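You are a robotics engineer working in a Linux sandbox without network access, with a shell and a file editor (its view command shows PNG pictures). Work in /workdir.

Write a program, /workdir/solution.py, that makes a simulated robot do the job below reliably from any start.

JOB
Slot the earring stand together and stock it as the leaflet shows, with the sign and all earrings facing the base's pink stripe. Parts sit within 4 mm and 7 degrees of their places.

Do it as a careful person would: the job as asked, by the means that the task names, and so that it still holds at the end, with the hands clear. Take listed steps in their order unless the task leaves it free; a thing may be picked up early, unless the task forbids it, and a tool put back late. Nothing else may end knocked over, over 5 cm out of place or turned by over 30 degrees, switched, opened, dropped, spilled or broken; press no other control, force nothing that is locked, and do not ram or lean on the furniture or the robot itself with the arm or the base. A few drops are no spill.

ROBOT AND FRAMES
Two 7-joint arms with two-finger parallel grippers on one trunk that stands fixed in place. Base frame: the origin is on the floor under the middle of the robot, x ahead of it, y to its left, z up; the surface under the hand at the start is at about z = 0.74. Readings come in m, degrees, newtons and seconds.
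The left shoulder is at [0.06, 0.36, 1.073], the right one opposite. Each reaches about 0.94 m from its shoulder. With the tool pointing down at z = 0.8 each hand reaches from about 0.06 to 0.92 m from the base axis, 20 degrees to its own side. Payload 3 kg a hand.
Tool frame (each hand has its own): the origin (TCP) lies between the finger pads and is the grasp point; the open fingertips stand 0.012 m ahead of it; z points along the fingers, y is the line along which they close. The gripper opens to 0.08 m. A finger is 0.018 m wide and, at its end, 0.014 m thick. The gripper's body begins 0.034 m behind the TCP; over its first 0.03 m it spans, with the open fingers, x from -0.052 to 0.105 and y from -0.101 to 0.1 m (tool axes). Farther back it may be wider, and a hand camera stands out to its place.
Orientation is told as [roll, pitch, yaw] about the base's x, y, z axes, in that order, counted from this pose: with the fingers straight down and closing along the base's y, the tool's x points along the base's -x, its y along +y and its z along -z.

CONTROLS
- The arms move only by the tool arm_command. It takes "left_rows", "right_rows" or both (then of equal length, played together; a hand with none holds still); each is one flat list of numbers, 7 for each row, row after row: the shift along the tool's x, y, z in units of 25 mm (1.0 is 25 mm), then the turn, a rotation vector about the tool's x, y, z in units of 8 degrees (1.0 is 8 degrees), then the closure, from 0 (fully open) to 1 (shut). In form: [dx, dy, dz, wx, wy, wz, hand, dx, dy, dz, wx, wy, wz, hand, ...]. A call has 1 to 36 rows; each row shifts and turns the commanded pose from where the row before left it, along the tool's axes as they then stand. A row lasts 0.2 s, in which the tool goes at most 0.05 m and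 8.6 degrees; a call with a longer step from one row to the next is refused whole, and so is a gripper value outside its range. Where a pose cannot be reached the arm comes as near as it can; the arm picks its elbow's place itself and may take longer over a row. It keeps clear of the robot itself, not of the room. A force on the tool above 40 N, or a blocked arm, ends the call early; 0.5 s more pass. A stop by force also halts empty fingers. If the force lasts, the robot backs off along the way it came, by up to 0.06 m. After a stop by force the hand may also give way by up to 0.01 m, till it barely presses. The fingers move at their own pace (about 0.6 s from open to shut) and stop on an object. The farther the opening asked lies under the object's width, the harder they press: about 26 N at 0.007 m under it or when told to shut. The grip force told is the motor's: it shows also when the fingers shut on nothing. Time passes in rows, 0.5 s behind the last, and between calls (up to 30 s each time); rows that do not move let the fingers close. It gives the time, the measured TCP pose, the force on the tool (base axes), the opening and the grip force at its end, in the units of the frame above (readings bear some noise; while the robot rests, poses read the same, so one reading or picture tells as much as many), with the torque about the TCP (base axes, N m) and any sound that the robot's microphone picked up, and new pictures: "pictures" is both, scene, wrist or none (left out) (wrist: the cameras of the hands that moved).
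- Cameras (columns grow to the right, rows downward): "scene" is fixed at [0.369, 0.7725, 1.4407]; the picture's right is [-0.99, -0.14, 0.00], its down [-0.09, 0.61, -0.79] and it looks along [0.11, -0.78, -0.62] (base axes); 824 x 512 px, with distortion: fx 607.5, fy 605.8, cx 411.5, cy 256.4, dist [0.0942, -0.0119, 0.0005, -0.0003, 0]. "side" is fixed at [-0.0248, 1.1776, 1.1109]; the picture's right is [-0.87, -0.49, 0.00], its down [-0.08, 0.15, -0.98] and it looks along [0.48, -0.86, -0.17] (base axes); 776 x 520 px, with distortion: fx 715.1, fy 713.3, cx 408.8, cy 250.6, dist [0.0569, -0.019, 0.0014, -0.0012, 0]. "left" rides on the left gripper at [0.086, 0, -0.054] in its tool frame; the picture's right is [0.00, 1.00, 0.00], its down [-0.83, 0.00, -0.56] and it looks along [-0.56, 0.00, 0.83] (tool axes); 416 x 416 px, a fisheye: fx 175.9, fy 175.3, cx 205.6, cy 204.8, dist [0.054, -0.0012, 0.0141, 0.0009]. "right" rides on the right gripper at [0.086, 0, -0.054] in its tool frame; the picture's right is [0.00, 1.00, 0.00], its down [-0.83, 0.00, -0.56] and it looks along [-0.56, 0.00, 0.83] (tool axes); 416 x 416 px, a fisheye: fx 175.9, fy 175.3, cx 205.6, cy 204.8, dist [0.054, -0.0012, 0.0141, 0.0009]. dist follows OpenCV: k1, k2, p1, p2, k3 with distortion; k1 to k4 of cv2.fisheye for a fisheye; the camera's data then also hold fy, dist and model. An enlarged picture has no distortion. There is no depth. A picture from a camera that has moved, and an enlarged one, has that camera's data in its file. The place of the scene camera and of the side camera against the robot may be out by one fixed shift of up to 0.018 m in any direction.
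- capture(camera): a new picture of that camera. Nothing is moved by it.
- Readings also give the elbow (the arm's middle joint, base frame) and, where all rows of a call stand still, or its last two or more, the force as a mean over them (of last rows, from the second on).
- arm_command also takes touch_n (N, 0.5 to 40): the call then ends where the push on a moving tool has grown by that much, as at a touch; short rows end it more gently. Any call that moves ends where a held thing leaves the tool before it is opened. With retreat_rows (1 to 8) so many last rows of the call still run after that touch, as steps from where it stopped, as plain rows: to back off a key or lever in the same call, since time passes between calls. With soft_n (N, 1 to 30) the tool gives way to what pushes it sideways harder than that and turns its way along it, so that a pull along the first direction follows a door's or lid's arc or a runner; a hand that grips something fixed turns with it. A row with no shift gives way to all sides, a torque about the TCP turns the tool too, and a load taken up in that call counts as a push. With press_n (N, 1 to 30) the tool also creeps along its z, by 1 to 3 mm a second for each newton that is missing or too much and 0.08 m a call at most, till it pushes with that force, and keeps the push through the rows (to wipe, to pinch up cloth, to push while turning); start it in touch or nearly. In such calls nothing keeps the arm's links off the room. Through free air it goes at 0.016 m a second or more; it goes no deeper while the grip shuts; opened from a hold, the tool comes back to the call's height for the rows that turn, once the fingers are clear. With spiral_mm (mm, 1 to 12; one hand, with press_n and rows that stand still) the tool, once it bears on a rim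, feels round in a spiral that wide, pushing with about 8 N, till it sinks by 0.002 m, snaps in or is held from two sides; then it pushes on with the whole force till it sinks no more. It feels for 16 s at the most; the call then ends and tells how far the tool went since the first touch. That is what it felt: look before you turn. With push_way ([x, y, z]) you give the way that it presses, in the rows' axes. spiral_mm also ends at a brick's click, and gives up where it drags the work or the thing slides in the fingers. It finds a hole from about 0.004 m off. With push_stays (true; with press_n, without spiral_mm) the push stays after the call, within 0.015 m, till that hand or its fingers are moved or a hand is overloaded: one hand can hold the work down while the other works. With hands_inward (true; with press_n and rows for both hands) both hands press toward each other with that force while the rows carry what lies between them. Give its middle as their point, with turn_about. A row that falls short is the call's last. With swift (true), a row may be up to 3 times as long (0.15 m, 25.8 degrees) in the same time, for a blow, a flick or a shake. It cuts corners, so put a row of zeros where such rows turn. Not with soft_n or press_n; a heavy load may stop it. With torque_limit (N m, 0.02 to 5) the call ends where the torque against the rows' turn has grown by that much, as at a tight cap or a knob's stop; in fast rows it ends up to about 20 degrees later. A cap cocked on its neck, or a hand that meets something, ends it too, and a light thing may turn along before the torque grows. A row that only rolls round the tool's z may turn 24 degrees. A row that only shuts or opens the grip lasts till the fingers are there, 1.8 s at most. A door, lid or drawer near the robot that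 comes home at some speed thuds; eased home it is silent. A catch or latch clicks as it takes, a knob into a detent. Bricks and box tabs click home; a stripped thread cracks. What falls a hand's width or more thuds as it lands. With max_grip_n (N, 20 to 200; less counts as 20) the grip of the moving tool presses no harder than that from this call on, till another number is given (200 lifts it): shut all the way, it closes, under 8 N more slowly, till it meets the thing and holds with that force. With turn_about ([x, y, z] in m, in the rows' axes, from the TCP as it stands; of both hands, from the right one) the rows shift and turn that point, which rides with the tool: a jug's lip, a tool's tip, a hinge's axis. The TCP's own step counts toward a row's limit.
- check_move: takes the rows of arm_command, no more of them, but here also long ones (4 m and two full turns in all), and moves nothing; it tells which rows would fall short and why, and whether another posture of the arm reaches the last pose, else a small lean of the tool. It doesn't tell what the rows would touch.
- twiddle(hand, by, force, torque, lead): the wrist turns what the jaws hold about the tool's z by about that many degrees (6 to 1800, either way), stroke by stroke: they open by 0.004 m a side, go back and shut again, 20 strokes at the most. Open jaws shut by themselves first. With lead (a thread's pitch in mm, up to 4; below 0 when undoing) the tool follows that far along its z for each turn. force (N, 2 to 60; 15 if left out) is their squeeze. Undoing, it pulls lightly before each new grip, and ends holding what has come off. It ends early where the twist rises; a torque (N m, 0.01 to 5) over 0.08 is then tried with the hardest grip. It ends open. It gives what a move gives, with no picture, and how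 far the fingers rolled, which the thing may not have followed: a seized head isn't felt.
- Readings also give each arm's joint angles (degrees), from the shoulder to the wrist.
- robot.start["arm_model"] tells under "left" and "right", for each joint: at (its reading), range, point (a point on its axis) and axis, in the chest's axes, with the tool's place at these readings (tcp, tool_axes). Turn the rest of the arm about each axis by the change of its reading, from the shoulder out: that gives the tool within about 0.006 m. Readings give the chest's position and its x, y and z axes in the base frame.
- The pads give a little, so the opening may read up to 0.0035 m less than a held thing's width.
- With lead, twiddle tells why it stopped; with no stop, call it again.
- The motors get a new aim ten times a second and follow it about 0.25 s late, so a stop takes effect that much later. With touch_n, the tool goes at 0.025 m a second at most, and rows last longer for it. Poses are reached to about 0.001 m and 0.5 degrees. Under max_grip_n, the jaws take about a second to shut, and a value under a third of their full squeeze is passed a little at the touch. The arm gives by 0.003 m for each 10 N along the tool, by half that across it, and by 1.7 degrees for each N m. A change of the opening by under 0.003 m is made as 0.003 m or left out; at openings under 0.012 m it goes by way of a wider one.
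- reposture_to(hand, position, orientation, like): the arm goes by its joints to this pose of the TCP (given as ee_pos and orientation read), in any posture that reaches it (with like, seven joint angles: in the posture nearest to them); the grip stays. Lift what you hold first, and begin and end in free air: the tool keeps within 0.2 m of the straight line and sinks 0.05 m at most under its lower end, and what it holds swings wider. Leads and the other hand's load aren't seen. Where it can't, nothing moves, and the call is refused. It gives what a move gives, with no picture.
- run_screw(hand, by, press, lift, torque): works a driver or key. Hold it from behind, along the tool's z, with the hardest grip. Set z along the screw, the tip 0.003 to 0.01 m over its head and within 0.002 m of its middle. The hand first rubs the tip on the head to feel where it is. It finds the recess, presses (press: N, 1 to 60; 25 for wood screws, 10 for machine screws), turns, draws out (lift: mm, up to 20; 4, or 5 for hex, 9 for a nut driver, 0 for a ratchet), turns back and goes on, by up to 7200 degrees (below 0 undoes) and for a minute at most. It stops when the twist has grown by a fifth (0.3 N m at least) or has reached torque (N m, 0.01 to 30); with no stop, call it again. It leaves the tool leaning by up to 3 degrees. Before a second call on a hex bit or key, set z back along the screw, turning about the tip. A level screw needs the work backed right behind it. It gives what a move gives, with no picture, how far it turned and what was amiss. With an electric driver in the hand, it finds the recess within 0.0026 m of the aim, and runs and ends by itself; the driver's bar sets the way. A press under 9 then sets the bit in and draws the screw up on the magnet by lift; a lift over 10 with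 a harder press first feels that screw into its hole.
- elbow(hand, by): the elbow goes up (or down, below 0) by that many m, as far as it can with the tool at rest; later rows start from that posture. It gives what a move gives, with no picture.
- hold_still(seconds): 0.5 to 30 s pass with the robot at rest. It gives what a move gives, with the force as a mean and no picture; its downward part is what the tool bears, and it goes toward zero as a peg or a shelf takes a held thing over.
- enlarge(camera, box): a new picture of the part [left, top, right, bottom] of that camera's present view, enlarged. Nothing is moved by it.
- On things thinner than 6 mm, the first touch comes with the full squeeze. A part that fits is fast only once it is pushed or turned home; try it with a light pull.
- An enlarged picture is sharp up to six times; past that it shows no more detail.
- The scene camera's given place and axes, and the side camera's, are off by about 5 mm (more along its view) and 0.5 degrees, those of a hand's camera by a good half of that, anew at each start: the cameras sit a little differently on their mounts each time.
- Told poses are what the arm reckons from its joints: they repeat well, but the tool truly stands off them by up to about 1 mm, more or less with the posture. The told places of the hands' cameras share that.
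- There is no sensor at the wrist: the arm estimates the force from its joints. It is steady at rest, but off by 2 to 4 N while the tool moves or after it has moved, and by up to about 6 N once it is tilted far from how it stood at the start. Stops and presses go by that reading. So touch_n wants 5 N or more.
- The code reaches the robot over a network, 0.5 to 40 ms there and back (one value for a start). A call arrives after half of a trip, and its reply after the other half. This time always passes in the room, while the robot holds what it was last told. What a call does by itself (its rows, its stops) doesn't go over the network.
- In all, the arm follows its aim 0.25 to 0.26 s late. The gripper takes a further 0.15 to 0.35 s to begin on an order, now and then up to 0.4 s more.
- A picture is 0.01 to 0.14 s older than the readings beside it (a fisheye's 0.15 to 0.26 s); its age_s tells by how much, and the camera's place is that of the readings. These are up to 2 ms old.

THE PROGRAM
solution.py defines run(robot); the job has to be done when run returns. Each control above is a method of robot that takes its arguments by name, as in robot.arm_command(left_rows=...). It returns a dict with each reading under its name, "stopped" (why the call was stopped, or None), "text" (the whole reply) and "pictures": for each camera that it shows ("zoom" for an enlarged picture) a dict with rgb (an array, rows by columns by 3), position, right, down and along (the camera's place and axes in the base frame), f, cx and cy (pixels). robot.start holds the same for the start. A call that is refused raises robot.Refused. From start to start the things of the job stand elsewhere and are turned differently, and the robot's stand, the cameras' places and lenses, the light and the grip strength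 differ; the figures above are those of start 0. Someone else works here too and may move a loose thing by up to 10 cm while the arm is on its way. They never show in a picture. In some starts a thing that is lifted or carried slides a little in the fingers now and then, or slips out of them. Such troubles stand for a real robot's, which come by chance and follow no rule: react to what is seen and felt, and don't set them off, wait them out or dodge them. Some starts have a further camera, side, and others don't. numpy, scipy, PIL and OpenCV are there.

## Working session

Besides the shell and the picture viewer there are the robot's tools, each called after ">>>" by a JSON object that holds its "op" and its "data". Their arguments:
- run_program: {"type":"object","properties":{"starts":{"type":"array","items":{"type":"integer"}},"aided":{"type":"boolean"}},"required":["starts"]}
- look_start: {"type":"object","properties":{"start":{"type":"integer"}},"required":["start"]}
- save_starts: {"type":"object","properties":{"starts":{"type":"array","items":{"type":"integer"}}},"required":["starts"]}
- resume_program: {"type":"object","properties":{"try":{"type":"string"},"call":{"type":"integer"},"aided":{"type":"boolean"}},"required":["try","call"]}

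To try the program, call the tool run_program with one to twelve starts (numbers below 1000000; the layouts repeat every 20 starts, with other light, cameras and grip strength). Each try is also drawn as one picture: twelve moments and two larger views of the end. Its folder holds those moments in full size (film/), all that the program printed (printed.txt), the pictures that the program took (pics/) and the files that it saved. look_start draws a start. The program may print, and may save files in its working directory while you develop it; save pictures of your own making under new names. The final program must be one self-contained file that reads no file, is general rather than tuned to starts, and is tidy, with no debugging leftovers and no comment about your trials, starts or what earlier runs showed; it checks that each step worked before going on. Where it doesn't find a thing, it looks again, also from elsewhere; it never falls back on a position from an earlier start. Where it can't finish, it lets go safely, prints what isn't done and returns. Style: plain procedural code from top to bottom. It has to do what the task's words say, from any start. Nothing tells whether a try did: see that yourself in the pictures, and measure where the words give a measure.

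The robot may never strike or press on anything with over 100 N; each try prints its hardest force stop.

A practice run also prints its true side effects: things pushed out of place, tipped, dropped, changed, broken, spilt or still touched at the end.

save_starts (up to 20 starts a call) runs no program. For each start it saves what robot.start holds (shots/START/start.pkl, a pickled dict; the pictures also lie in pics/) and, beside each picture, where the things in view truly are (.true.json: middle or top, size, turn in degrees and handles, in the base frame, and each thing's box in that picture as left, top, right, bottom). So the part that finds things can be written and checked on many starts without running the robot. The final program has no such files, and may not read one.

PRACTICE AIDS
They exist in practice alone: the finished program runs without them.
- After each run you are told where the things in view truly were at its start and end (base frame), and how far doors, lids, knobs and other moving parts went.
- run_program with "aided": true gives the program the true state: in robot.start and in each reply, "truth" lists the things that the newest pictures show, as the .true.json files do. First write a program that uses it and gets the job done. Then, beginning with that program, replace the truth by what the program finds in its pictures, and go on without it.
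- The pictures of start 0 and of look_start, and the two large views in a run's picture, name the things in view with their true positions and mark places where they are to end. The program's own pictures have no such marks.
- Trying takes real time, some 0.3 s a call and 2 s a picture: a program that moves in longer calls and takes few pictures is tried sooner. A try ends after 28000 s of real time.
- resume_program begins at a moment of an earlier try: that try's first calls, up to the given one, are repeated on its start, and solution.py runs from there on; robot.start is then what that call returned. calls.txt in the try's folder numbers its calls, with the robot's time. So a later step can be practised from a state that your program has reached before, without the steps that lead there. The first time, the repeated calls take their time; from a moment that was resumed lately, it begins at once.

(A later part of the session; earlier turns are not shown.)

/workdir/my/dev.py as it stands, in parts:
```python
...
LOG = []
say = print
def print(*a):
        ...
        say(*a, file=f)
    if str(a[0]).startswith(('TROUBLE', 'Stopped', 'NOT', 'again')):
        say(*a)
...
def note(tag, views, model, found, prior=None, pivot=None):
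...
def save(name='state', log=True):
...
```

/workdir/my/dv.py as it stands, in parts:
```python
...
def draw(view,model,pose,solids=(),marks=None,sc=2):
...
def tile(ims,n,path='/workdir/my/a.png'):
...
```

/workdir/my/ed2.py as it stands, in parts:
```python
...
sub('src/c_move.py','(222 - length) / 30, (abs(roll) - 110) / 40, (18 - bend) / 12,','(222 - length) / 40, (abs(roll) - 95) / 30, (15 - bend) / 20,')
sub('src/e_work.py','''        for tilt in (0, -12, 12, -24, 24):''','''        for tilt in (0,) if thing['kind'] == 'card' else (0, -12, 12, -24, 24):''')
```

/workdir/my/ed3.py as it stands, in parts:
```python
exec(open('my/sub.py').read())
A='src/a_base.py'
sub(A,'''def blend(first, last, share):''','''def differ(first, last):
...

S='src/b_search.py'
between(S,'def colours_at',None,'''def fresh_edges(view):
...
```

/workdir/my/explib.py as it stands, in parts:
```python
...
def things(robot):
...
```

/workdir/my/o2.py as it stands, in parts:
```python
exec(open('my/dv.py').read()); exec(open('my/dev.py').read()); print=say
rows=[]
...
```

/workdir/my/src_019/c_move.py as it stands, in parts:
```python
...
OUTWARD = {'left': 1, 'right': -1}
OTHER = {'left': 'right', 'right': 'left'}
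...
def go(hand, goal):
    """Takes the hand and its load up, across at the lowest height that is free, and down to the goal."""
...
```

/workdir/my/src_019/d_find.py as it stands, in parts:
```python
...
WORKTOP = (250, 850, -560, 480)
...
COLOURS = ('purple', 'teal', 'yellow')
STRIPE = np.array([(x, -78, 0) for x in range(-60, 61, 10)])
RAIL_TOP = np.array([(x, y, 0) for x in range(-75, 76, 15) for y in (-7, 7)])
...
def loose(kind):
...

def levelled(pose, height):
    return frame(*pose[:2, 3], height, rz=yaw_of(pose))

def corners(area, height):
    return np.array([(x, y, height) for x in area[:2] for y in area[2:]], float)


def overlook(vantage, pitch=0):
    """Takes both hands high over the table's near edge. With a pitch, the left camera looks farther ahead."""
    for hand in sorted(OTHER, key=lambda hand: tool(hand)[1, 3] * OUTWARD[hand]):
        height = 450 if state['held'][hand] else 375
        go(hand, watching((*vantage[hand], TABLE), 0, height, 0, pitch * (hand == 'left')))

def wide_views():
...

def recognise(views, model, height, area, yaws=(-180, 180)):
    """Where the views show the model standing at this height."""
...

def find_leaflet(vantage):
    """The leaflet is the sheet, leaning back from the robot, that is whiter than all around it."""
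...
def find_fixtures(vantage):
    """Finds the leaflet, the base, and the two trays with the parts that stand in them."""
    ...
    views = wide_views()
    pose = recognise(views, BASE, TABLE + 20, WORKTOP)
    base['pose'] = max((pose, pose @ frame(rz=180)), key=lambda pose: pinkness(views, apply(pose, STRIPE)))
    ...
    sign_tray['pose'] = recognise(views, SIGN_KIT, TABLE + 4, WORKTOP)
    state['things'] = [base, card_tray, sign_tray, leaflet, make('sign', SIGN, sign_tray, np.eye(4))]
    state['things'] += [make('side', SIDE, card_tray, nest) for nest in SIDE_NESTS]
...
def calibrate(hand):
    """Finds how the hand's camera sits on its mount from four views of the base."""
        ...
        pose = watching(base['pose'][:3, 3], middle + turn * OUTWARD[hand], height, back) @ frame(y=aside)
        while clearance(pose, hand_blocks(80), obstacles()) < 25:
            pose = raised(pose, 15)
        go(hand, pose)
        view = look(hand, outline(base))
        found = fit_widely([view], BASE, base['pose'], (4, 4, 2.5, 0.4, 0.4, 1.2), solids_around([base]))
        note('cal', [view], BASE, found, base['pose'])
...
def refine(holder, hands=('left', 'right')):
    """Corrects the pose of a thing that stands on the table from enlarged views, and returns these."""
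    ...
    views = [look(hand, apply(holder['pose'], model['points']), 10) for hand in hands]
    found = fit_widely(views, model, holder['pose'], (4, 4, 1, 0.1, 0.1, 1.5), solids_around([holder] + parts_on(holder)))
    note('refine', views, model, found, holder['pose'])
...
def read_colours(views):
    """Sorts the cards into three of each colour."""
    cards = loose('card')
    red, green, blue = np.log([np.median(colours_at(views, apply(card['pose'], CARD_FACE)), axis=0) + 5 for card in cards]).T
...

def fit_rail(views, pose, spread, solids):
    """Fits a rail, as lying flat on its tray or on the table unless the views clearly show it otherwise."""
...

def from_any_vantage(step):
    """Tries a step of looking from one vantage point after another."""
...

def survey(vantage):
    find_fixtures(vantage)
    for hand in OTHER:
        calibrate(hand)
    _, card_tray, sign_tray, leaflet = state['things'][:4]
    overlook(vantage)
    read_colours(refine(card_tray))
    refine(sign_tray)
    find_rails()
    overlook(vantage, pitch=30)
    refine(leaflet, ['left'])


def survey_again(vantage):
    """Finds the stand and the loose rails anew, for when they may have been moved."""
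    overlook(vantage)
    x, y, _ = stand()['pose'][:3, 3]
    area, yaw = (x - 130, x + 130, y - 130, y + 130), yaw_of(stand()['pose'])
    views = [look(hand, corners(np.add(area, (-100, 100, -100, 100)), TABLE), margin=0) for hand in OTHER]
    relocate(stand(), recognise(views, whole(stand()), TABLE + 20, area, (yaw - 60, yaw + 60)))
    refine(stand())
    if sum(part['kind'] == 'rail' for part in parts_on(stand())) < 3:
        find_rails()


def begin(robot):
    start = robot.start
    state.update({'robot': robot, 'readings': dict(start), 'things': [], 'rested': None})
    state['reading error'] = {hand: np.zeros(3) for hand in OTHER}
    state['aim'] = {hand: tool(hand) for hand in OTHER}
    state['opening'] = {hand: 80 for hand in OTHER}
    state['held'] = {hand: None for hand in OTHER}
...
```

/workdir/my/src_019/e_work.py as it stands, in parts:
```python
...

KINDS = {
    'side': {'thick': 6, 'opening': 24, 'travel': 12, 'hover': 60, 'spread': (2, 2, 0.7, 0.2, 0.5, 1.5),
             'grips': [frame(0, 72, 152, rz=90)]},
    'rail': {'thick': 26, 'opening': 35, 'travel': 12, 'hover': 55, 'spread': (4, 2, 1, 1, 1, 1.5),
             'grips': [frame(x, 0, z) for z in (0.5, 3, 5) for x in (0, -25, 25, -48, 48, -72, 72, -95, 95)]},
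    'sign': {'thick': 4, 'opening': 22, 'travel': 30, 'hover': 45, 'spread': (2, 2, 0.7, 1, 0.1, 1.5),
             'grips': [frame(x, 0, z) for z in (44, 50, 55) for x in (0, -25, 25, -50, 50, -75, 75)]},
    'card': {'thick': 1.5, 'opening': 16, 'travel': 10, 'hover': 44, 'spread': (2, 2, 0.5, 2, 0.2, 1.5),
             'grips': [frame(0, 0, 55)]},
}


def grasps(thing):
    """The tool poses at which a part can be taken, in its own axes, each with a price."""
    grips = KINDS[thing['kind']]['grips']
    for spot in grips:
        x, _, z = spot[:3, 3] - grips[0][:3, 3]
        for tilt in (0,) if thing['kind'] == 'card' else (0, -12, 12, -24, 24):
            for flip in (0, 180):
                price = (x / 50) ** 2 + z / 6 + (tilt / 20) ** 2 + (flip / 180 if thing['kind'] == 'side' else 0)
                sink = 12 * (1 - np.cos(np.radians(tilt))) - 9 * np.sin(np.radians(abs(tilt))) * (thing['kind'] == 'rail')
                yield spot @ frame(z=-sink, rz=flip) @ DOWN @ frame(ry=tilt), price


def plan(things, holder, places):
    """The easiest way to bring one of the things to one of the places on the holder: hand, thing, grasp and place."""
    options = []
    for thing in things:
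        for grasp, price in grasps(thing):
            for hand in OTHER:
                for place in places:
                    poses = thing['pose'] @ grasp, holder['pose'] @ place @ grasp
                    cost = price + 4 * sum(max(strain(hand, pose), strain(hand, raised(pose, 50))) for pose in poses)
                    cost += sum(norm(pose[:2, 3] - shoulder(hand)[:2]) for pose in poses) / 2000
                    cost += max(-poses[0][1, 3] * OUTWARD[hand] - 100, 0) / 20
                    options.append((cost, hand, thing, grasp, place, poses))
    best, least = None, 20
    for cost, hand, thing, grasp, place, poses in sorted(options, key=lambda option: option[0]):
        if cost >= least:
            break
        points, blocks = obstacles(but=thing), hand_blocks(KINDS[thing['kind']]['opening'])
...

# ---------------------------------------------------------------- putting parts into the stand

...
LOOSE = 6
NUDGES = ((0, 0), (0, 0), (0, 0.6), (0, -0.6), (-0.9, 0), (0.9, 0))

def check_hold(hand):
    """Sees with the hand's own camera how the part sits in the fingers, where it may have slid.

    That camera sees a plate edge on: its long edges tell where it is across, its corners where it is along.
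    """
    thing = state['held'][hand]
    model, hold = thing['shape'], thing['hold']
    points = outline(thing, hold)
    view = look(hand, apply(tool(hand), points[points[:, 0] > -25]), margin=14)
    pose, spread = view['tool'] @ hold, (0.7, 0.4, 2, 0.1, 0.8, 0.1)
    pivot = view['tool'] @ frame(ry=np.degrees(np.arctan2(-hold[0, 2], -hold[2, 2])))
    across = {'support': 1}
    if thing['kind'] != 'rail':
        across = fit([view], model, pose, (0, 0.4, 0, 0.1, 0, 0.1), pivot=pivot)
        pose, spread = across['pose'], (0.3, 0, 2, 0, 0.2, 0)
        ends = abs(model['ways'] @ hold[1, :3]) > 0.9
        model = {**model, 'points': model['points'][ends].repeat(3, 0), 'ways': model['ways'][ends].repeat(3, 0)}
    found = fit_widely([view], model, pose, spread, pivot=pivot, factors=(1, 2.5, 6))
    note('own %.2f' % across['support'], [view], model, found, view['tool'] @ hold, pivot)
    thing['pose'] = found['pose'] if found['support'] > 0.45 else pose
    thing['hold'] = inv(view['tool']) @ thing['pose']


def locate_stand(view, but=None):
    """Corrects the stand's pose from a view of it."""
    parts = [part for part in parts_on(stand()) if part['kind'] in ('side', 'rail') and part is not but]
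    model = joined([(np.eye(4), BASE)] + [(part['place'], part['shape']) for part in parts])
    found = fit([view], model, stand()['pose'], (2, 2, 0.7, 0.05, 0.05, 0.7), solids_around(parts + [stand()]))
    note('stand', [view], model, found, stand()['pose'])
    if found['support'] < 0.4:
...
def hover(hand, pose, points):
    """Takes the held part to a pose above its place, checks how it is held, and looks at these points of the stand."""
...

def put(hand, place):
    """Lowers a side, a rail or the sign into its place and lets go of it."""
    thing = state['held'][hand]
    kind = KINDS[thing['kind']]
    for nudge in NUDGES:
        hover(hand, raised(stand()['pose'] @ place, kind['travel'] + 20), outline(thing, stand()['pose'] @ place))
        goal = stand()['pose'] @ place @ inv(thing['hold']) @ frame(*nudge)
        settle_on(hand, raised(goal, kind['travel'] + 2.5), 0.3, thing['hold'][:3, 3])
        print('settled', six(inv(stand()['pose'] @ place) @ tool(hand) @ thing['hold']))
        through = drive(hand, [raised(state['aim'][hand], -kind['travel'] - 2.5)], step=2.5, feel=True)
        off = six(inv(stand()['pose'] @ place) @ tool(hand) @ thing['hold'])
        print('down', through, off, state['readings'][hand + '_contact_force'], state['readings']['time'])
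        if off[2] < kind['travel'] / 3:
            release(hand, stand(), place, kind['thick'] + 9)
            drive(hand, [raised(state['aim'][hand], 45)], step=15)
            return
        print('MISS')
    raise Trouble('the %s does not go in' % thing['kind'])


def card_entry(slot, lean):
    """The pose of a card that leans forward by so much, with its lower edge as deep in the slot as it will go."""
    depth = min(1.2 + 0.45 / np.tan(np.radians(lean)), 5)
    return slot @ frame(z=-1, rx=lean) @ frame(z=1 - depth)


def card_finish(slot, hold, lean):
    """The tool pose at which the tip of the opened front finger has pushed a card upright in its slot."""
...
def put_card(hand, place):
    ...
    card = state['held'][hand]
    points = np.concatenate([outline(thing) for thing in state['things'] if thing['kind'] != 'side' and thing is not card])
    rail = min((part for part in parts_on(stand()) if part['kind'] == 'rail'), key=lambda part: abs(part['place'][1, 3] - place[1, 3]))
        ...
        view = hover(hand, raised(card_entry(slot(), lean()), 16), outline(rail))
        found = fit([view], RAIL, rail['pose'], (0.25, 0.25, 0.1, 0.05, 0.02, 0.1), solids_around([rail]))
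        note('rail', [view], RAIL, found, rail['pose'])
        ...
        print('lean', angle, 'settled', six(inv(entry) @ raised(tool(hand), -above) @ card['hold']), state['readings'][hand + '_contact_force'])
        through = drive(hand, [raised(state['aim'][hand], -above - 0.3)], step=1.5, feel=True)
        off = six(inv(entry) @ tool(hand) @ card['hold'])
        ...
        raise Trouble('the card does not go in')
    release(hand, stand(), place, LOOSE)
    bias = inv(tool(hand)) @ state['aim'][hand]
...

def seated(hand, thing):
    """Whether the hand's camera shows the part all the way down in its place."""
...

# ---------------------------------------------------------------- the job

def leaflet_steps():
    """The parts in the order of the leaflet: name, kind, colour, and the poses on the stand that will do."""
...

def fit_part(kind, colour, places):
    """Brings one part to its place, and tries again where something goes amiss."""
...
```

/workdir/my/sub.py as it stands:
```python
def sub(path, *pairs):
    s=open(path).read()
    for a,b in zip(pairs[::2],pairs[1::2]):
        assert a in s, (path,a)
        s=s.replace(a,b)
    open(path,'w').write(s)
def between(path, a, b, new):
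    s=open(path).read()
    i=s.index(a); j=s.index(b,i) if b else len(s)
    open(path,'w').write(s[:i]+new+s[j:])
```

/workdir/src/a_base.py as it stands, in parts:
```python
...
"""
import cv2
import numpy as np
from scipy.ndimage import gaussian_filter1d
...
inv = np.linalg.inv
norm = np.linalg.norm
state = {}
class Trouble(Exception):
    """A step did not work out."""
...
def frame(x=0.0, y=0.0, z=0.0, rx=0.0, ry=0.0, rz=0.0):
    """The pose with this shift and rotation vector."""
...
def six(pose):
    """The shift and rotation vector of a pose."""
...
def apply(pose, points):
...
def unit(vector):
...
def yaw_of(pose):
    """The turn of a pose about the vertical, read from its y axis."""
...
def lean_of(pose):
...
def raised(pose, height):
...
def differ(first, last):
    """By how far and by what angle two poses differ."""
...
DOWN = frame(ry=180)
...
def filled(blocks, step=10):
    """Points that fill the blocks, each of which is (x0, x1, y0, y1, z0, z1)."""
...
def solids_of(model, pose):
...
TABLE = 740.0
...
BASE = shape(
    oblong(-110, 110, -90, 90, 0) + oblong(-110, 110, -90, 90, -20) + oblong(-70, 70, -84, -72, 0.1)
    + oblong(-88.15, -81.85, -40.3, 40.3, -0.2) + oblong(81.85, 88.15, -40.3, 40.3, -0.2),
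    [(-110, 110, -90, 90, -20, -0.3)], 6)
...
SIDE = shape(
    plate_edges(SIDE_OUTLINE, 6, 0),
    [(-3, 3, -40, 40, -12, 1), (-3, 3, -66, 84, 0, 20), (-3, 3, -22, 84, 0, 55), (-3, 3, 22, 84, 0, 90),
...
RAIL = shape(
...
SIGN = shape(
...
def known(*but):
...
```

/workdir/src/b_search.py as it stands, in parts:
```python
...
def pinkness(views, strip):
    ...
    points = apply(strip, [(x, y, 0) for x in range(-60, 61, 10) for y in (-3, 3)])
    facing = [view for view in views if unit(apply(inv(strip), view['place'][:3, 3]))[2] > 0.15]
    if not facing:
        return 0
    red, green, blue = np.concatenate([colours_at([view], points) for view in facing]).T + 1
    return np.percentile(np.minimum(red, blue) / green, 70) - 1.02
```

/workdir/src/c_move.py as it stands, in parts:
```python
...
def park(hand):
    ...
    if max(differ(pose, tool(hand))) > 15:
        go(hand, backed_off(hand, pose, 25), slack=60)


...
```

```bash
cd /workdir; cat > my/ed4.py <<'P'
exec(open('my/sub.py').read())
D='src/d_find.py'
between(D,'STRIPE = ','def levelled','''STRIPE, LABEL = frame(0, -78), frame(0, -2, 23, rx=90)
CARD_FACE = np.array([(x, -0.75, z) for x in (-12, -6, 0, 6, 12) for z in (46, 50)])
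ALIKE = {'rail': [frame(rx=turn) for turn in (90, 180, 270)], 'sign': [frame(rx=180), frame(ry=180), frame(rz=180)]}


''')
between(D,'def corners(','def overlook','''def corners(area, height):
    return np.array([(x, y, height) for x in area[:2] for y in area[2:]], float)


def square(point, half):
    return point[0] - half, point[0] + half, point[1] - half, point[1] + half


''')
sub(D,"pitch * (hand == 'left')))","pitch * (hand == 'left')), slack=60)")
between(D,'def recognise(','def find_leaflet','''def recognise(views, model, poses):
    """Where the views show the model standing, at or near one of these level poses; the first ones are the likelier."""
    fits = [fit(views, model, pose, (6, 4, 2, 0.3, 0.3, 2)) for pose in poses]
    best = fits[int(np.argmax([found['support'] - 0.05 * index for index, found in enumerate(fits)]))]
    note('recognise', views, model, best)
    if best['support'] < 0.3:
        raise Trouble('the base or a tray was not found')
    return levelled(best['pose'], poses[0][2, 3])


''')
between(D,'    pose = recognise(views, BASE',"    state['things'] = [base",'''    for thing, model, height in ((base, BASE, 20), (card_tray, KIT, 18), (sign_tray, SIGN_KIT, 4)):
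        thing['pose'] = recognise(views, model, search(views, model, TABLE + height, WORKTOP, (-180, 180), 3))
    for thing, half_turn, strip in ((base, frame(rz=180), STRIPE), (sign_tray, frame(y=-168, rz=180), LABEL)):
        print('PINK', [pinkness(views, pose @ strip) for pose in (thing['pose'], thing['pose'] @ half_turn)])
        thing['pose'] = max(thing['pose'], thing['pose'] @ half_turn, key=lambda pose: pinkness(views, pose @ strip))
''')
sub(D,'''        while clearance(pose, hand_blocks(80), obstacles()) < 25:
            pose = raised(pose, 15)
        go(hand, pose)
''','''        go(hand, backed_off(hand, pose, 25), slack=60)
''',"solids_around([base])","solids_around(base)","solids_around([holder] + parts_on(holder))","solids_around(holder, *parts_on(holder))",
"cards = loose('card')","cards = unused('card')")
between(D,'def fit_rail(','def from_any_vantage','''def views_around(point, reach, hands):
    """Three views of the table around a point, from different sides, by the nearest of these hands."""
    hand = min(hands, key=lambda hand: norm(point - shoulder(hand)))
    park(OTHER[hand])
    state['opening'][hand] = 80
    x, y, _ = point - shoulder(hand)
    ahead, options, chosen, views = np.degrees(np.arctan2(y, x)), [], [], []
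    for turn in np.arange(-120, 121, 20) + state['chance'].uniform(-10, 10):
        pose = backed_off(hand, watching((*point[:2], TABLE), ahead + turn, 190 + 0.75 * reach, 120 + 0.45 * reach), 30)
        options.append((strain(hand, pose) + max(abs(pose[1, 3]) - 420, 0) / 50 + abs(turn) / 200, turn, pose))
    for _, turn, pose in sorted(options, key=lambda option: option[0]):
        if len(chosen) < 3 and all(abs(turn - other) > 50 for other, _ in chosen):
            chosen.append((turn, pose))
    for _, pose in sorted(chosen, key=lambda choice: choice[0]):
        go(hand, pose, slack=200)
        views.append(look(hand, corners(square(point, reach + 30), TABLE + 20), margin=0))
    return views


def fit_loose(views, thing, pose, factors=(1,)):
    """Fits a part that may lie in any way, and rates the result against others."""
    model = thing['shape']
    found = fit_widely(views, model, pose, (3, 3, 3, 2, 2, 2), solids_around(thing), pose @ frame(*model['middle']), factors)
    found['merit'] = (found['support'] - 0.45) * found['count']
    if thing['kind'] == 'sign':
        found['merit'] += found['count'] * np.clip(pinkness(views, found['pose'] @ LABEL), -0.1, 0.1)
    if thing['kind'] == 'card':
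        found['merit'] -= found['count'] * differ(found['pose'], thing['pose'])[1] / 1000
    if (distances(*solids_of(model, found['pose'])[0], obstacles(thing)) < 1).sum() > 0.3 * len(model['body']):
        found.update(support=0, merit=-np.inf)
    return found


def find_part(views, thing, point, reach, places):
    """Finds a lost part in the views: where it was, at one of these places on the stand, or lying around the point."""
    seats = [(stand(), place) for place in places] + ([(thing['on'], thing['place'])] if thing['on'] else [])
    poses = [holder['pose'] @ place for holder, place in seats] + [thing['home']]
    poses += rummage(views, thing['shape'], point, reach)
    best = max((fit_loose(views, thing, pose) for pose in poses), key=lambda found: found['merit'])
    middle = frame(*thing['shape']['middle'])
    others = [fit_loose(views, thing, best['pose'] @ middle @ turn @ inv(middle)) for turn in ALIKE.get(thing['kind'], [])]
    print('  merits', [(round(f['support'], 2), round(f['merit'])) for f in [best] + others if f['support']])
    best = max([best] + others, key=lambda found: found['merit'])
    note('hunt %s lean %d' % (thing['kind'], lean_of(best['pose'])), views, thing['shape'], best)
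    if best['support'] > 0.55:
        thing.update(lost=False, on=None, pose=best['pose'], home=best['pose'])
        for holder, place in seats:
            if all(differ(best['pose'], holder['pose'] @ place) < (3, 4)):
                thing.update(on=holder, place=place, pose=holder['pose'] @ place)


def find_lost(places=()):
    """Looks for the parts whose pose is not known, first near where they were last and then farther around."""
    hands = [hand for hand in OTHER if not state['held'][hand]]
    for reach in (150, 150, 260):
        lost = [thing for thing in state['things'] if thing['lost']]
        if lost:
            point = apply(lost[0]['pose'], lost[0]['shape']['middle'])
            views = views_around(point, reach, hands)
            for thing in lost:
                find_part(views, thing, point, reach, places if thing is lost[0] else ())
    if any(thing['lost'] for thing in state['things']):
        raise Trouble('a part was not found')


''')
between(D,'def survey(','def begin','''def survey(vantage):
    """Finds all things."""
    find_fixtures(vantage)
    for hand in OTHER:
        calibrate(hand)
    _, card_tray, sign_tray, leaflet = state['things'][:4]
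    overlook(vantage)
    read_colours(refine(card_tray))
    refine(sign_tray)
    overlook(vantage, pitch=30)
    refine(leaflet, ['left'])
    state['things'] += [{**make('rail', RAIL, sign_tray, frame(0, y, 25)), 'on': None, 'lost': True} for y in (-110, -55, -165)]
    find_lost()


def survey_again(vantage):
    """Finds the stand and the trays anew, for when they may have been moved, and notes the loose parts that are gone."""
    overlook(vantage)
    views = wide_views()
    for holder in state['things'][:3]:
        if holder is stand() or parts_on(holder):
            model, pose, yaw = whole(holder), holder['pose'], yaw_of(holder['pose'])
            poses = search(views, model, pose[2, 3], square(pose[:3, 3], 130), (yaw - 45, yaw + 45), 2)
            relocate(holder, recognise(views, model, [pose] + poses))
            refine(holder)
    for thing in known(*state['things'][:4], *state['held'].values()):
        if thing['on'] is None and fit_loose(views, thing, thing['pose'])['support'] < 0.45:
            thing['lost'] = True


''')
sub(D,"'things': [], 'rested': None}","'things': [], 'rested': None, 'chance': np.random.default_rng(0)}")

E='src/e_work.py'
between(E,'KINDS = {','# ---------------------------------------------------------------- putting parts','''KINDS = {
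    'side': {'travel': 12, 'entry': 12, 'spread': (2, 2, 0.7, 0.2, 0.5, 1.5)},
    'rail': {'travel': 12, 'entry': 12},
    'sign': {'travel': 30, 'entry': 15, 'spread': (2, 2, 0.7, 1, 0.1, 1.5)},
    'card': {'spread': (2, 2, 0.5, 2, 0.2, 1.5)},
}
ALONG_RAIL = (0, -25, 25, -48, 48, -72, 72, -95, 95)
# Where each part can be pinched: spots whose y is the line of closing, how far behind them the tool may stop,
# the part's width there, and the opening. The first way holds it well enough for putting it in.
PINCHES = {
    'side': [([frame(0, 72, 152, rz=90)], (0,), 6, 24),
             ([frame(0, y, z, rz=90) for y, z in ((72, 115), (72, 70), (72, 12), (38, 78), (-4, 44), (-50, 10), (0, 0))], (0,), 6, 22),
             ([frame(0, 72, z) for z in (110, 130, 155)], (8, 10), 24, 36),
             ([frame(0, -46, 16, rx=90)], (8, 10), 32, 44)],
    'rail': [([frame(x, 0, -7.5) for x in ALONG_RAIL], (8, 10.5, 12.5), 26, 35),
             ([frame(x, 0, -7.5, rx=90) for x in ALONG_RAIL], (8, 14), 15, 26)],
    'sign': [([frame(x, 0, 44) for x in (0, -25, 25, -50, 50, -75, 75)], (0, 6, 11), 4, 22),
             ([frame(x, 0, z) for x, z in ((0, 8), (-55, 8), (55, 8), (-90, 30), (90, 30))], (0, 8), 4, 20),
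             ([frame(x, 0, 26, rx=90) for x in (0, -35, 35, -65, 65)], (8, 10), 52, 66)],
    'card': [([frame(0, 0, 55)], (0,), 1.5, 16)],
}


def grasps_of(thing):
    """All the tool poses, in a part's own axes, at which the hand fits round it, each with a price."""
    kind, grasps = thing['kind'], []
    for index, (spots, backs, width, opening) in enumerate(PINCHES[kind]):
        for spot, angle, back, flip in product(spots, [0] if kind == 'card' else range(0, 360, 12), backs, (0, 180)):
            pose = spot @ frame(ry=angle) @ frame(z=back, rz=flip) @ DOWN
            if distances(pose, approach_blocks(opening), thing['shape']['body']).min() > 3:
                price = (spot[0, 3] / 50) ** 2 + (back - backs[0]) / 6 + (flip / 180 if kind == 'side' else 0) + min(index, 1)
                grasps.append({'pose': pose, 'width': width, 'opening': opening, 'firm': index == 0, 'price': price})
    return grasps


def ways_to_hold(pose, grasps, steepest, points):
    """Each hand and grasp that has room when the part is at this pose, with what it costs: (cost, hand, grasp)."""
    ways = []
    for grasp in grasps:
        goal = pose @ grasp['pose']
        lean = lean_of(goal @ DOWN)
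        free = clearance(goal, approach_blocks(grasp['opening']), points) if lean < steepest else 0
        for hand in OTHER if free > 1 else ():
            cost = grasp['price'] / 2 + (lean / 28) ** 2 + 10 * max(1 - free / 6, 0) ** 2
            cost += 4 * max(strain(hand, goal), strain(hand, goal @ frame(z=-50))) + norm(goal[:2, 3] - shoulder(hand)[:2]) / 2000
            ways.append((cost, hand, grasp))
    return ways


def meeting(giver, given, taken):
    """The easiest pose of a part for passing it from one hand's grasp to the other's, with what it costs."""
    up, across = -unit(given[:3, 2] + taken[:3, 2]), unit(taken[:3, 2] - given[:3, 2]) * OUTWARD[giver]
    middle = np.r_[np.c_[np.cross(across, up), across, up, (given + taken)[:3, 3] / 2], [(0, 0, 0, 1)]]
    options = []
    for x, rx, ry, rz in product((430, 530), (-20, 0, 20), (-25, 0, 25), (-30, 0, 30)):
        pose = frame(x, 0, 1150, rx, ry, rz) @ inv(middle)
        cost = strain(giver, pose @ given) + strain(OTHER[giver], pose @ taken @ frame(z=-30))
        options.append((8 * cost + norm((rx, ry, rz)) / 50, pose))
    return min(options, key=lambda option: option[0])


def plan(things, places):
    """The easiest way to bring one of the parts to one of the places, passing it from hand to hand if need be."""
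    kind = things[0]['kind']
    if kind not in state['grasps']:
        state['grasps'][kind] = grasps_of(things[0])
    grasps, picks = state['grasps'][kind], []
    for thing in things:
        picks += [(cost + max(-(thing['pose'] @ grasp['pose'])[1, 3] * OUTWARD[hand] - 100, 0) / 20, hand, grasp, thing)
                  for cost, hand, grasp in ways_to_hold(thing['pose'], grasps, 60, obstacles(thing))]
    picks = [(0, hand, thing['grasp'], thing) for hand, thing in state['held'].items() if thing] or picks
    points = np.zeros((0, 3)) if kind == 'card' else obstacles(*things)
    puts = [(*way, place) for place in places
            for way in ways_to_hold(stand()['pose'] @ place, [grasp for grasp in grasps if grasp['firm']], 27, points)]
    pairs = [(pick[0] + put[0] + 14 * (pick[1] != put[1]), pick, put) for pick in picks for put in puts
             if (pick[2] is put[2] if pick[1] == put[1] else -0.75 < pick[2]['pose'][:3, 2] @ put[2]['pose'][:3, 2] < 0.5)]
    best, least, meetings, body = None, 50, 0, filled(approach_blocks(35), 12)
    for cost, (_, hand, grasp, thing), (_, last_hand, last_grasp, place) in sorted(pairs, key=lambda pair: pair[0]):
        if cost >= least:
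            break
        extra, pose = 0, None
        if hand != last_hand:
            apart = distances(grasp['pose'], hand_blocks(grasp['opening']), apply(last_grasp['pose'], body)).min()
            if apart < 10 or meetings > 60:
                continue
            extra, pose = meeting(hand, grasp['pose'], last_grasp['pose'])
            extra, meetings = extra + max(30 - apart, 0) / 5, meetings + 1
        if cost + extra < least:
            best, least = (thing, place, (hand, grasp), pose, (last_hand, last_grasp)), cost + extra
    if not best:
        raise Trouble('the %s cannot be reached' % kind)
    print('PLAN', best[2][0], kind, round(least, 2), six(best[2][1]['pose'] @ DOWN), best[2][1]['width'], state['readings']['time'],
          '' if best[3] is None else ('HANDOVER', six(best[4][1]['pose'] @ DOWN)))
    return best


def look_closely(hand, thing, grasp):
    """Corrects a part's pose from just behind its grasp: from one side if it stands in its nest, else from two."""
    poses = [backed_off(hand, thing['pose'] @ grasp['pose'] @ frame(y=aside), 22, least=44) for aside in (-40, 40)]
    nested, views = thing['on'] is not None and 'spread' in KINDS[thing['kind']], []
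    for pose in sorted(poses, key=lambda pose: 100 * strain(hand, pose) + norm(pose[:2, 3]) / 10)[:1 if nested else 2]:
        go(hand, pose, slack=30)
        views.append(look(hand, outline(thing), margin=15))
    if nested:
        found = fit_widely(views, thing['shape'], thing['pose'], KINDS[thing['kind']]['spread'], solids_around(thing))
        note('take', views, thing['shape'], found, thing['pose'])
        found['pose'] = frame(*apply(found['pose'], (0, 0, 5)), rz=yaw_of(found['pose'])) @ frame(z=-5)
    else:
        found = fit_loose(views, thing, thing['pose'], (0.5, 1, 2.5))
        note('take', views, thing['shape'], found, thing['pose'])
    if found['support'] < 0.45:
        thing['lost'] = thing is not state['held'][OTHER[hand]]
        raise Trouble('the %s is not where it was' % thing['kind'])
    thing['pose'] = found['pose']


def take(hand, thing, grasp):
    """Grips a part, after a close look at it, and frees it from where it lies or from the other hand."""
    other = OTHER[hand]
    if not state['held'][other]:
        park(other)
    state['opening'][hand] = grasp['opening']
    look_closely(hand, thing, grasp)
    goal = thing['pose'] @ grasp['pose']
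    if clearance(goal, approach_blocks(grasp['opening']), obstacles(thing)) < -1:
        raise Trouble('there is no room to grip the %s' % thing['kind'])
    if state['held'][other]:
        thing['hold'] = inv(tool(other)) @ thing['pose']
    go(hand, backed_off(hand, goal, 12, least=30))
    if not drive(hand, [goal], step=5, touch=8):
        settle_on(hand, goal, 0.5)
    elif differ(tool(hand), goal)[0] > 5:
        raise Trouble('the fingers met something')
    grip(hand, 0)
    print('gap', gap_of(hand), six(inv(goal) @ tool(hand)), state['readings'][hand + '_contact_force'])
    if abs(gap_of(hand) - grasp['width'] + 0.4) > 0.8 + grasp['width'] / 15:
        raise Trouble('the %s was missed' % thing['kind'])
    if state['held'][other]:
        state['held'][other] = None
        grip(other, thing['grasp']['opening'])
        drive(other, [state['aim'][other] @ frame(z=-70)], step=15)
    x, _, z, _, tilt, _ = six(inv(tool(hand)) @ goal)
    thing.update(hold=frame(x, 0, z, ry=tilt) @ inv(grasp['pose']), grasp=grasp, on=None)
    state['held'][hand] = thing
    drive(hand, [raised(state['aim'][hand], 18)], step=6)
    park(other)


def release(hand, place, opening):
    """Opens the fingers, and takes note that the part now sits at this place on the stand."""
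    state['held'][hand].update(on=stand(), place=place, pose=stand()['pose'] @ place)
    state['held'][hand] = None
    grip(hand, opening)


''')
between(E,'def check_hold(','def locate_stand','''def check_hold(hand):
    """Sees with the hand's own camera how the part sits in the fingers, where it may have slid.

    That camera sees a plate edge on: its long edges tell where it is across, its steps and corners where it is along.
    """
    thing = state['held'][hand]
    model, hold = thing['shape'], thing['hold']
    points = outline(thing, hold)
    view = look(hand, apply(tool(hand), points[points[:, 0] > -25]), margin=14)
    pose, spread = view['tool'] @ hold, (0.7, 0.4, 2, 0.1, 0.8, 0.1)
    pivot = view['tool'] @ frame(ry=np.degrees(np.arctan2(-hold[0, 2], -hold[2, 2])))
    factors = [(1, 1, along, 1, 1, 1) for along in (1, 2.5, 6)]
    if thing['kind'] != 'card':
        view['solids'] = [(view['tool'], finger_blocks(gap_of(hand)))]
    across = {'support': 1}
    if thing['kind'] != 'rail':
        across = fit([view], model, pose, (0, 0.4, 0, 0.1, 0, 0.1), pivot=pivot)
        pose, spread = across['pose'], (0.3, 0.2, 2, 0.1, 0.2, 0.1)
    if thing['kind'] == 'card':
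        ends = abs(model['ways'] @ hold[1, :3]) > 0.9
        model = {**model, 'points': model['points'][ends].repeat(3, 0), 'ways': model['ways'][ends].repeat(3, 0)}
        spread, factors = (0.3, 0, 2, 0, 0.2, 0), (1, 2.5, 6)
    found = fit_widely([view], model, pose, spread, pivot=pivot, factors=factors)
    note('own %.2f' % across['support'], [view], model, found, view['tool'] @ hold, pivot)
    thing['pose'] = found['pose'] if found['support'] > (0.45 if thing['kind'] == 'card' else 0.3) else pose
    thing['hold'] = inv(view['tool']) @ thing['pose']


''')
sub(E,"solids_around(parts + [stand()])","solids_around(stand(), *parts)","solids_around([rail])","solids_around(rail)",
"step=1.5, feel=True","step=1.5, touch=8","release(hand, stand(), place, LOOSE)","release(hand, place, LOOSE)",
"for thing in state['things'] if thing['kind'] != 'side' and thing is not card]","for thing in known(card) if thing['kind'] != 'side']")
between(E,'def put(','def card_entry','''def put(hand, place):
    """Lowers a side, a rail or the sign into its place and lets go of it."""
    thing = state['held'][hand]
    travel, entry = KINDS[thing['kind']]['travel'], KINDS[thing['kind']]['entry']
    for nudge in NUDGES:
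        hover(hand, raised(stand()['pose'] @ place, travel + 20), outline(thing, stand()['pose'] @ place))
        goal, left = stand()['pose'] @ place @ inv(thing['hold']) @ frame(*nudge), travel + 4
        settle_on(hand, raised(goal, left), 0.3, thing['hold'][:3, 3])
        print('settled', six(inv(stand()['pose'] @ place) @ tool(hand) @ thing['hold']))
        for force in (8, 18):
            through = drive(hand, [raised(state['aim'][hand], -left - 0.5)], step=2.5, touch=force)
            left = (tool(hand) - goal)[2, 3]
            print('down', through, six(inv(stand()['pose'] @ place) @ tool(hand) @ thing['hold']), state['readings'][hand + '_contact_force'], state['readings']['time'])
            if not 1.5 < left < entry - 4:
                break
        if left < entry - 4:
            break
        print('MISS')
    else:
        raise Trouble('the %s does not go in' % thing['kind'])
    release(hand, place, thing['grasp']['width'] + 9)
    above = raised(state['aim'][hand], 50)
    front = apply(stand()['pose'], (0, -200, 0))
    drive(hand, [above, min((above @ frame(y=aside) for aside in (-40, 40)), key=lambda pose: norm(pose[:3, 3] - front))], step=15)


''')
between(E,'def seated(','# ---------------------------------------------------------------- the job','''def check_seated(hand, thing):
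    """Makes sure, with the hand's camera, that the part is all the way down in its place."""
    view = look(hand, outline(thing), margin=20)
    locate_stand(view, thing)
    spread = (1.5, 0.5, 3, 2, 4, 0.5) if thing['kind'] == 'card' else (1, 1, 2, 1, 1, 1)
    found = fit([view], thing['shape'], thing['pose'], spread, solids_around(thing))
    note('after', [view], thing['shape'], found, thing['pose'])
    backward = thing['kind'] == 'sign' and pinkness([view], found['pose'] @ LABEL) < 0
    if thing['kind'] == 'sign':
        print('PINK', pinkness([view], found['pose'] @ LABEL))
    if found['support'] < 0.4 or any(differ(thing['pose'], found['pose']) > (3, 6)) or backward:
        thing['lost'] = True
        raise Trouble('the %s does not sit right' % thing['kind'])


''')
between(E,'def fit_part(',None,'''def back_away():
    """Draws the empty hands back from whatever is between their fingers."""
    for hand in OTHER:
        if not state['held'][hand] and gap_of(hand) < 75:
            grip(hand, min(gap_of(hand) + 8, 80))
            drive(hand, [state['aim'][hand] @ frame(z=-45)], step=15)


def fit_part(kind, colour, places):
    """Brings one part to its place. Where something goes amiss, it looks at the table anew and tries again."""
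    for attempt in range(ATTEMPTS):
        try:
            if attempt:
                back_away()
                from_any_vantage(survey_again)
                find_lost(places)
            if any(part['place'] is place for part in parts_on(stand()) for place in places):
                return
            thing, place, first, pose, last = plan([part for part in unused(kind) if part['colour'] == colour], places)
            if not state['held'][first[0]]:
                take(first[0], thing, first[1])
            if pose is not None:
                go(first[0], pose @ first[1]['pose'], slack=20)
                take(last[0], thing, last[1])
            (put_card if kind == 'card' else put)(last[0], place)
            check_seated(last[0], thing)
            return
        except Trouble as trouble:
            print('TROUBLE', trouble)
            save('trouble%d' % len(LOG))
            if attempt == ATTEMPTS - 1:
                raise


def put_back(hand):
    """Lowers a held part to where it was found, until it touches, and lets go of it."""
    thing = state['held'][hand]
    goal = thing['home'] @ inv(thing['hold'])
    if lean_of(goal @ DOWN) > 60:
        goal = frame(*goal[:3, 3]) @ DOWN
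    go(hand, raised(goal, 200), slack=60)
    drive(hand, [goal], step=5, touch=8)
    state['held'][hand] = None
    back_away()


def leave():
    """Ends with both hands empty and clear of the things."""
    back_away()
    for hand in OTHER:
        if state['held'][hand]:
            park(OTHER[hand])
            put_back(hand)
    for hand in sorted(OTHER, key=lambda hand: tool(hand)[1, 3] * OUTWARD[hand]):
        park(hand)


def run(robot):
    steps = leaflet_steps()
    try:
        begin(robot)
        from_any_vantage(survey)
        while steps:
            fit_part(*steps[0][1:])
            steps.pop(0)
            save('state%d' % len(steps), False)
    except Trouble as trouble:
        print('Stopped, because %s. Not done: %s.' % (trouble, ', '.join(step[0] for step in steps)))
    finally:
        save()
    try:
        if state['things']:
            leave()
    except Trouble as trouble:
        print('The hands could not be put aside, because %s.' % trouble)
''')
sub(E,"def leaflet_steps():","ATTEMPTS = 6\n\n\ndef leaflet_steps():")
sub(D,"'rested': None, 'chance'","'grasps': {}, 'rested': None,\n                  'chance'")
sub('src/a_base.py',"import cv2\n","from itertools import product\n\nimport cv2\n")
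sub('my/dev.py',"('TROUBLE', 'Stopped', 'NOT', 'again')","('TROUBLE', 'Stopped', 'NOT', 'again', 'The hands')")
P
python3 my/ed4.py && my/build.sh my/dev.py; cat > my/h3.py <<'P'
exec(open('my/dv.py').read()); exec(open('my/dev.py').read())
def print(*a): pass
from multiprocessing import Pool
D=[(f[-16:-9],d) for f in sorted(glob.glob('runs/%s_*/hunt.pkl'%sys.argv[1])) for d in pickle.load(open(f,'rb'))]
MID={'side':(0,9,81.5),'rail':(0,0,-7.5),'sign':(0,0,26)}
NAME={'side':'stepped side','rail':'card rail','sign':'header sign'}
M={'side':SIDE,'rail':RAIL,'sign':SIGN,'card':CARD,'base':BASE,'card tray':CARD_TRAY,'sign tray':SIGN_TRAY,'leaflet':LEAFLET}
def one(k):
    n,d=D[k]; t0=time.time(); model=M[d['kind']]
    for t in d['things']: t.update(shape=M[t['kind']],lost=False)
    thing={**make(d['kind'],model),'pose':frame(*d['point']),'home':frame(*d['point']),'lost':True}
    state.update(things=d['things']+[thing],chance=np.random.default_rng(k),readings={'time':0})
    find_part(d['views'],thing,d['point'],150,[])
    b=LOG[-1]
    tr=[t for t in d['truth'] if t['name']==NAME[d['kind']]]
    c=apply(b['pose'],MID[d['kind']]); t=min(tr,key=lambda t:norm(c-np.array(t['centre'])*1000))
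    s='%d %s %s best %.2f err %.0f tilt %d/%d t %.1f'%(k,n,d['kind'],b['support'],norm(c-np.array(t['centre'])*1000),t['tilt'],lean_of(b['pose']),time.time()-t0)
    if d['kind']=='sign': s+=' pink %.2f'%pinkness(d['views'],b['pose']@LABEL)
    return s
with Pool(2) as p: R=p.map(one,range(len(D)),1)
for s in R: say(s)
P
python3 my/h3.py 019
```

```text
1493 solution.py
0 start80 side best 0.70 err 1 tilt 90/90 t 6.0
1 start80 rail best 0.95 err 1 tilt 180/179 t 5.9
2 start80 rail best 0.93 err 1 tilt 180/178 t 5.8
3 start80 sign best 0.47 err 945 tilt 90/49 t 5.1 pink 0.00
4 start81 rail best 0.86 err 1 tilt 0/0 t 4.8
5 start81 sign best 0.81 err 0 tilt 90/88 t 5.5 pink 0.00
6 start90 side best 0.71 err 1 tilt 90/90 t 5.4
7 start90 side best 0.67 err 1 tilt 90/90 t 5.7
8 start90 rail best 0.79 err 2 tilt 19/17 t 5.3
9 start90 sign best 0.43 err 151 tilt 113/50 t 5.1 pink 0.00
10 start94 side best 0.75 err 2 tilt 90/90 t 5.7
11 start94 rail best 0.92 err 1 tilt 9/9 t 5.2
12 start94 rail best 0.92 err 1 tilt 18/17 t 5.2
13 start95 side best 0.68 err 1 tilt 59/58 t 5.8
14 start95 rail best 0.83 err 0 tilt 3/2 t 4.9
15 start95 rail best 0.88 err 1 tilt 7/6 t 5.7
16 start95 sign best 0.83 err 1 tilt 7/7 t 4.7 pink -0.33
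```

```bash
cd /workdir; cat > my/h4.py <<'P'
exec(open('my/h3.py').read().split('with Pool')[0])
ims=[]
for k in map(int,sys.argv[2:]):
    say(one(k)); b=LOG[-1]; d=D[k][1]
    for v in d['views']:
        say([ (round(pinkness([v],p@LABEL),2), round(unit(apply(inv(p@LABEL), v['place'][:3, 3]))[2],2)) for p in (b['pose'],b['pose']@frame(rz=180))], yaw_of(b['pose']))
        ims.append(cv2.resize(draw(v,SIGN,b['pose']),(520,520),interpolation=cv2.INTER_AREA))
tile(ims,3)
P
python3 my/h4.py 019 9 16
```

```text
9 start90 sign best 0.43 err 151 tilt 113/50 t 4.0 pink 0.00
[(0, np.float64(-0.52)), (np.float64(-0.23), np.float64(0.51))] -114.82045250062886
[(0, np.float64(-0.21)), (np.float64(-0.26), np.float64(0.2))] -114.82045250062886
[(0, np.float64(-0.2)), (np.float64(-0.26), np.float64(0.19))] -114.82045250062886
16 start95 sign best 0.83 err 1 tilt 7/7 t 4.3 pink -0.33
[(np.float64(-0.33), np.float64(0.18)), (0, np.float64(-0.19))] 98.59407810603116
[(0, np.float64(-0.18)), (np.float64(-0.15), np.float64(0.16))] 98.59407810603116
[(0, np.float64(-0.29)), (np.float64(-0.08), np.float64(0.28))] 98.59407810603116
```

View /workdir/my/a.png

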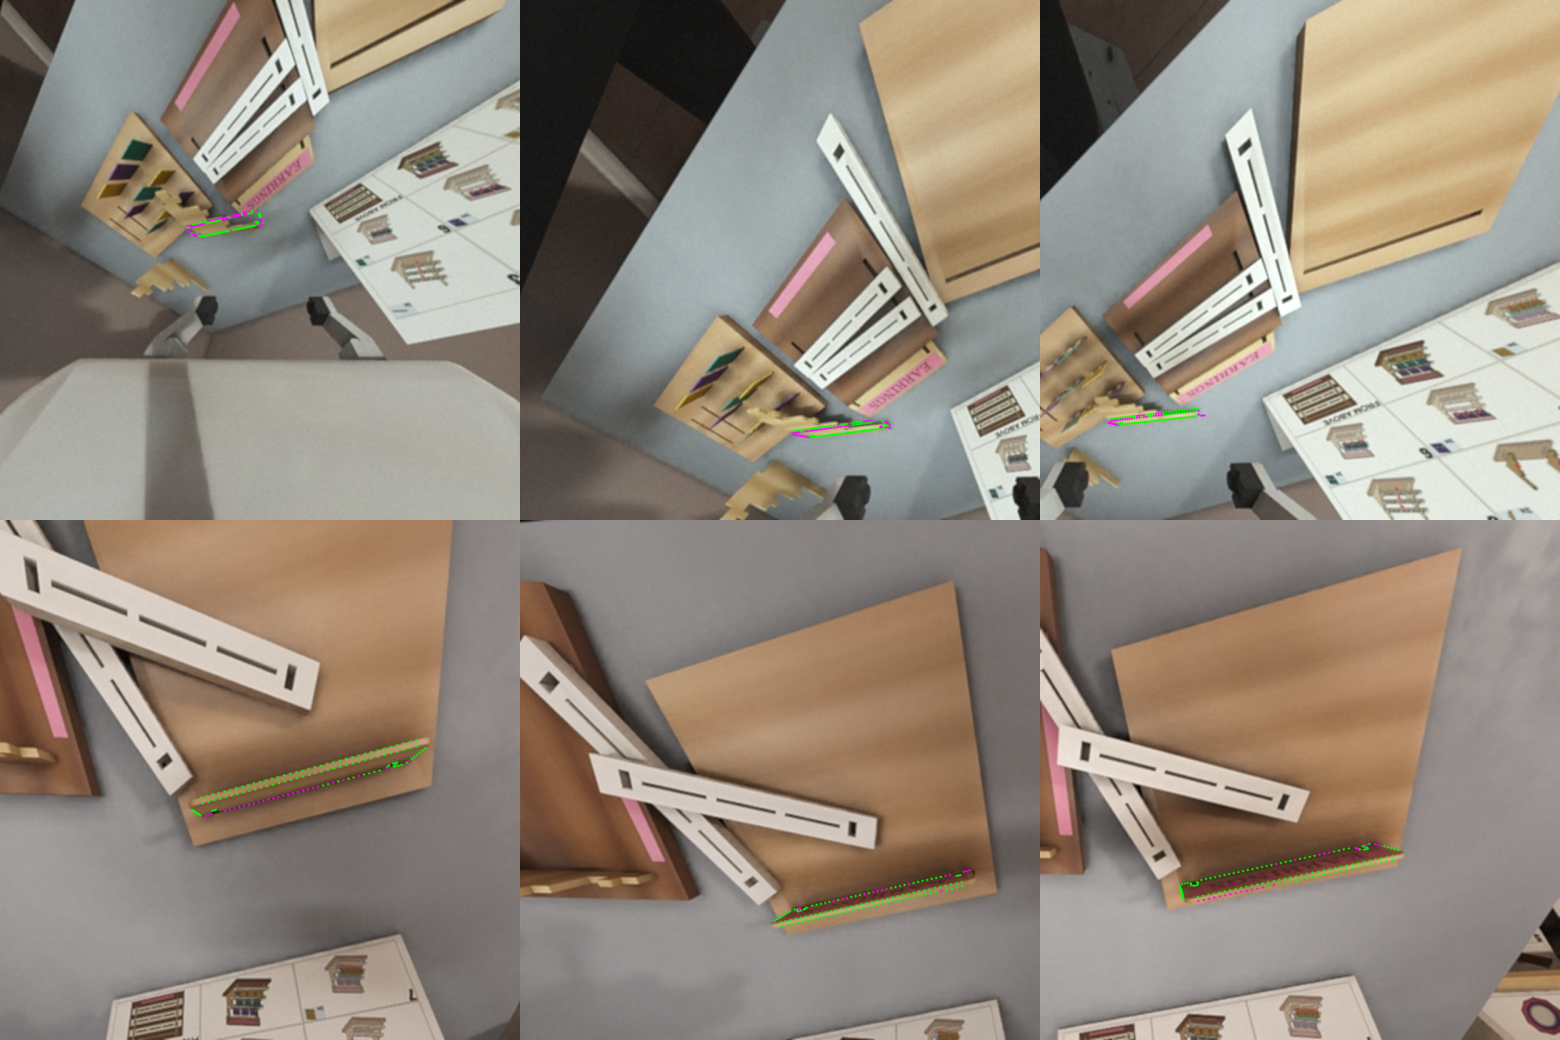

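```bash
cd /workdir; python3 - <<'P'
exec(open('my/sub.py').read())
sub('src/b_search.py',"np.percentile(np.minimum(red, blue) / green, 70) - 1.02","np.percentile(np.log(red * blue / green ** 2), 70) - 0.25")
P
python3 my/h4.py 019 16 | sed 's/np.float64//g'; cat > my/k1.py <<'P'
exec(open('my/dv.py').read())
R=[]
for f in sorted(glob.glob('runs/01[679]_*/log.pkl')):
    L=[l for l in pickle.load(open(f,'rb')) if l['tag']=='recognise'][:3]
    if len(L)<3: continue
    a=sorted(pinkness(L[0]['views'],p@STRIPE) for p in (L[0]['pose'],L[0]['pose']@frame(rz=180)))
    b=[pinkness(L[2]['views'],p@LABEL) for p in (L[2]['pose'],L[2]['pose']@frame(y=-168,rz=180))]
    R.append(a+b+[l['support'] for l in L])
R=np.array(R); print(R.min(0),R.max(0)); print(R[:,2])
P
python3 my/k1.py
```

```text
16 start95 sign best 0.83 err 1 tilt 7/7 t 4.0 pink 0.33
[(0, (-0.19)), ((-0.31), (0.18))] -81.4055179064676
[((0.29), (0.16)), (0, (-0.18))] -81.4055179064676
[((0.4), (0.28)), (0, (-0.29))] -81.4055179064676
[-0.25 -0.07 -0.25  0.    0.49  0.49  0.42] [-0.24  0.21  0.44  0.    0.79  0.66  0.82]
[ 0.22  0.42 -0.25  0.27  0.34 -0.25  0.22  0.21  0.08  0.19  0.44  0.34  0.16  0.21  0.19  0.19]
```

```bash
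cd /workdir; python3 - <<'P'
exec(open('my/sub.py').read())
sub('src/b_search.py',"np.concatenate([colours_at([view], points) for view in facing]).T + 1","colours_at(facing, points).T + 1",
"    facing = [view for view in views if unit(apply(inv(strip), view['place'][:3, 3]))[2] > 0.15]",
"    facing = [view for view in views if unit(apply(inv(strip), view['place'][:3, 3]))[2] > 0.15\n              and in_picture(view, project(view, points)).any()]")
P
python3 my/h4.py 019 16 | head -1; sed -i 's/print(R\[:,2\])/print(R[:,2:4].T)/' my/k1.py; python3 my/k1.py
```

```text
16 start95 sign best 0.83 err 1 tilt 7/7 t 3.7 pink 0.34
[-0.32 -0.04  0.13  0.    0.49  0.49  0.42] [-0.22  0.23  0.56  0.    0.79  0.66  0.82]
[[0.45 0.52 0.44 0.5  0.5  0.56 0.13 0.29 0.34 0.21 0.45 0.37 0.25 0.36 0.26 0.36]
 [0.   0.   0.   0.   0.   0.   0.   0.   0.   0.   0.   0.   0.   0.   0.   0.  ]]
```

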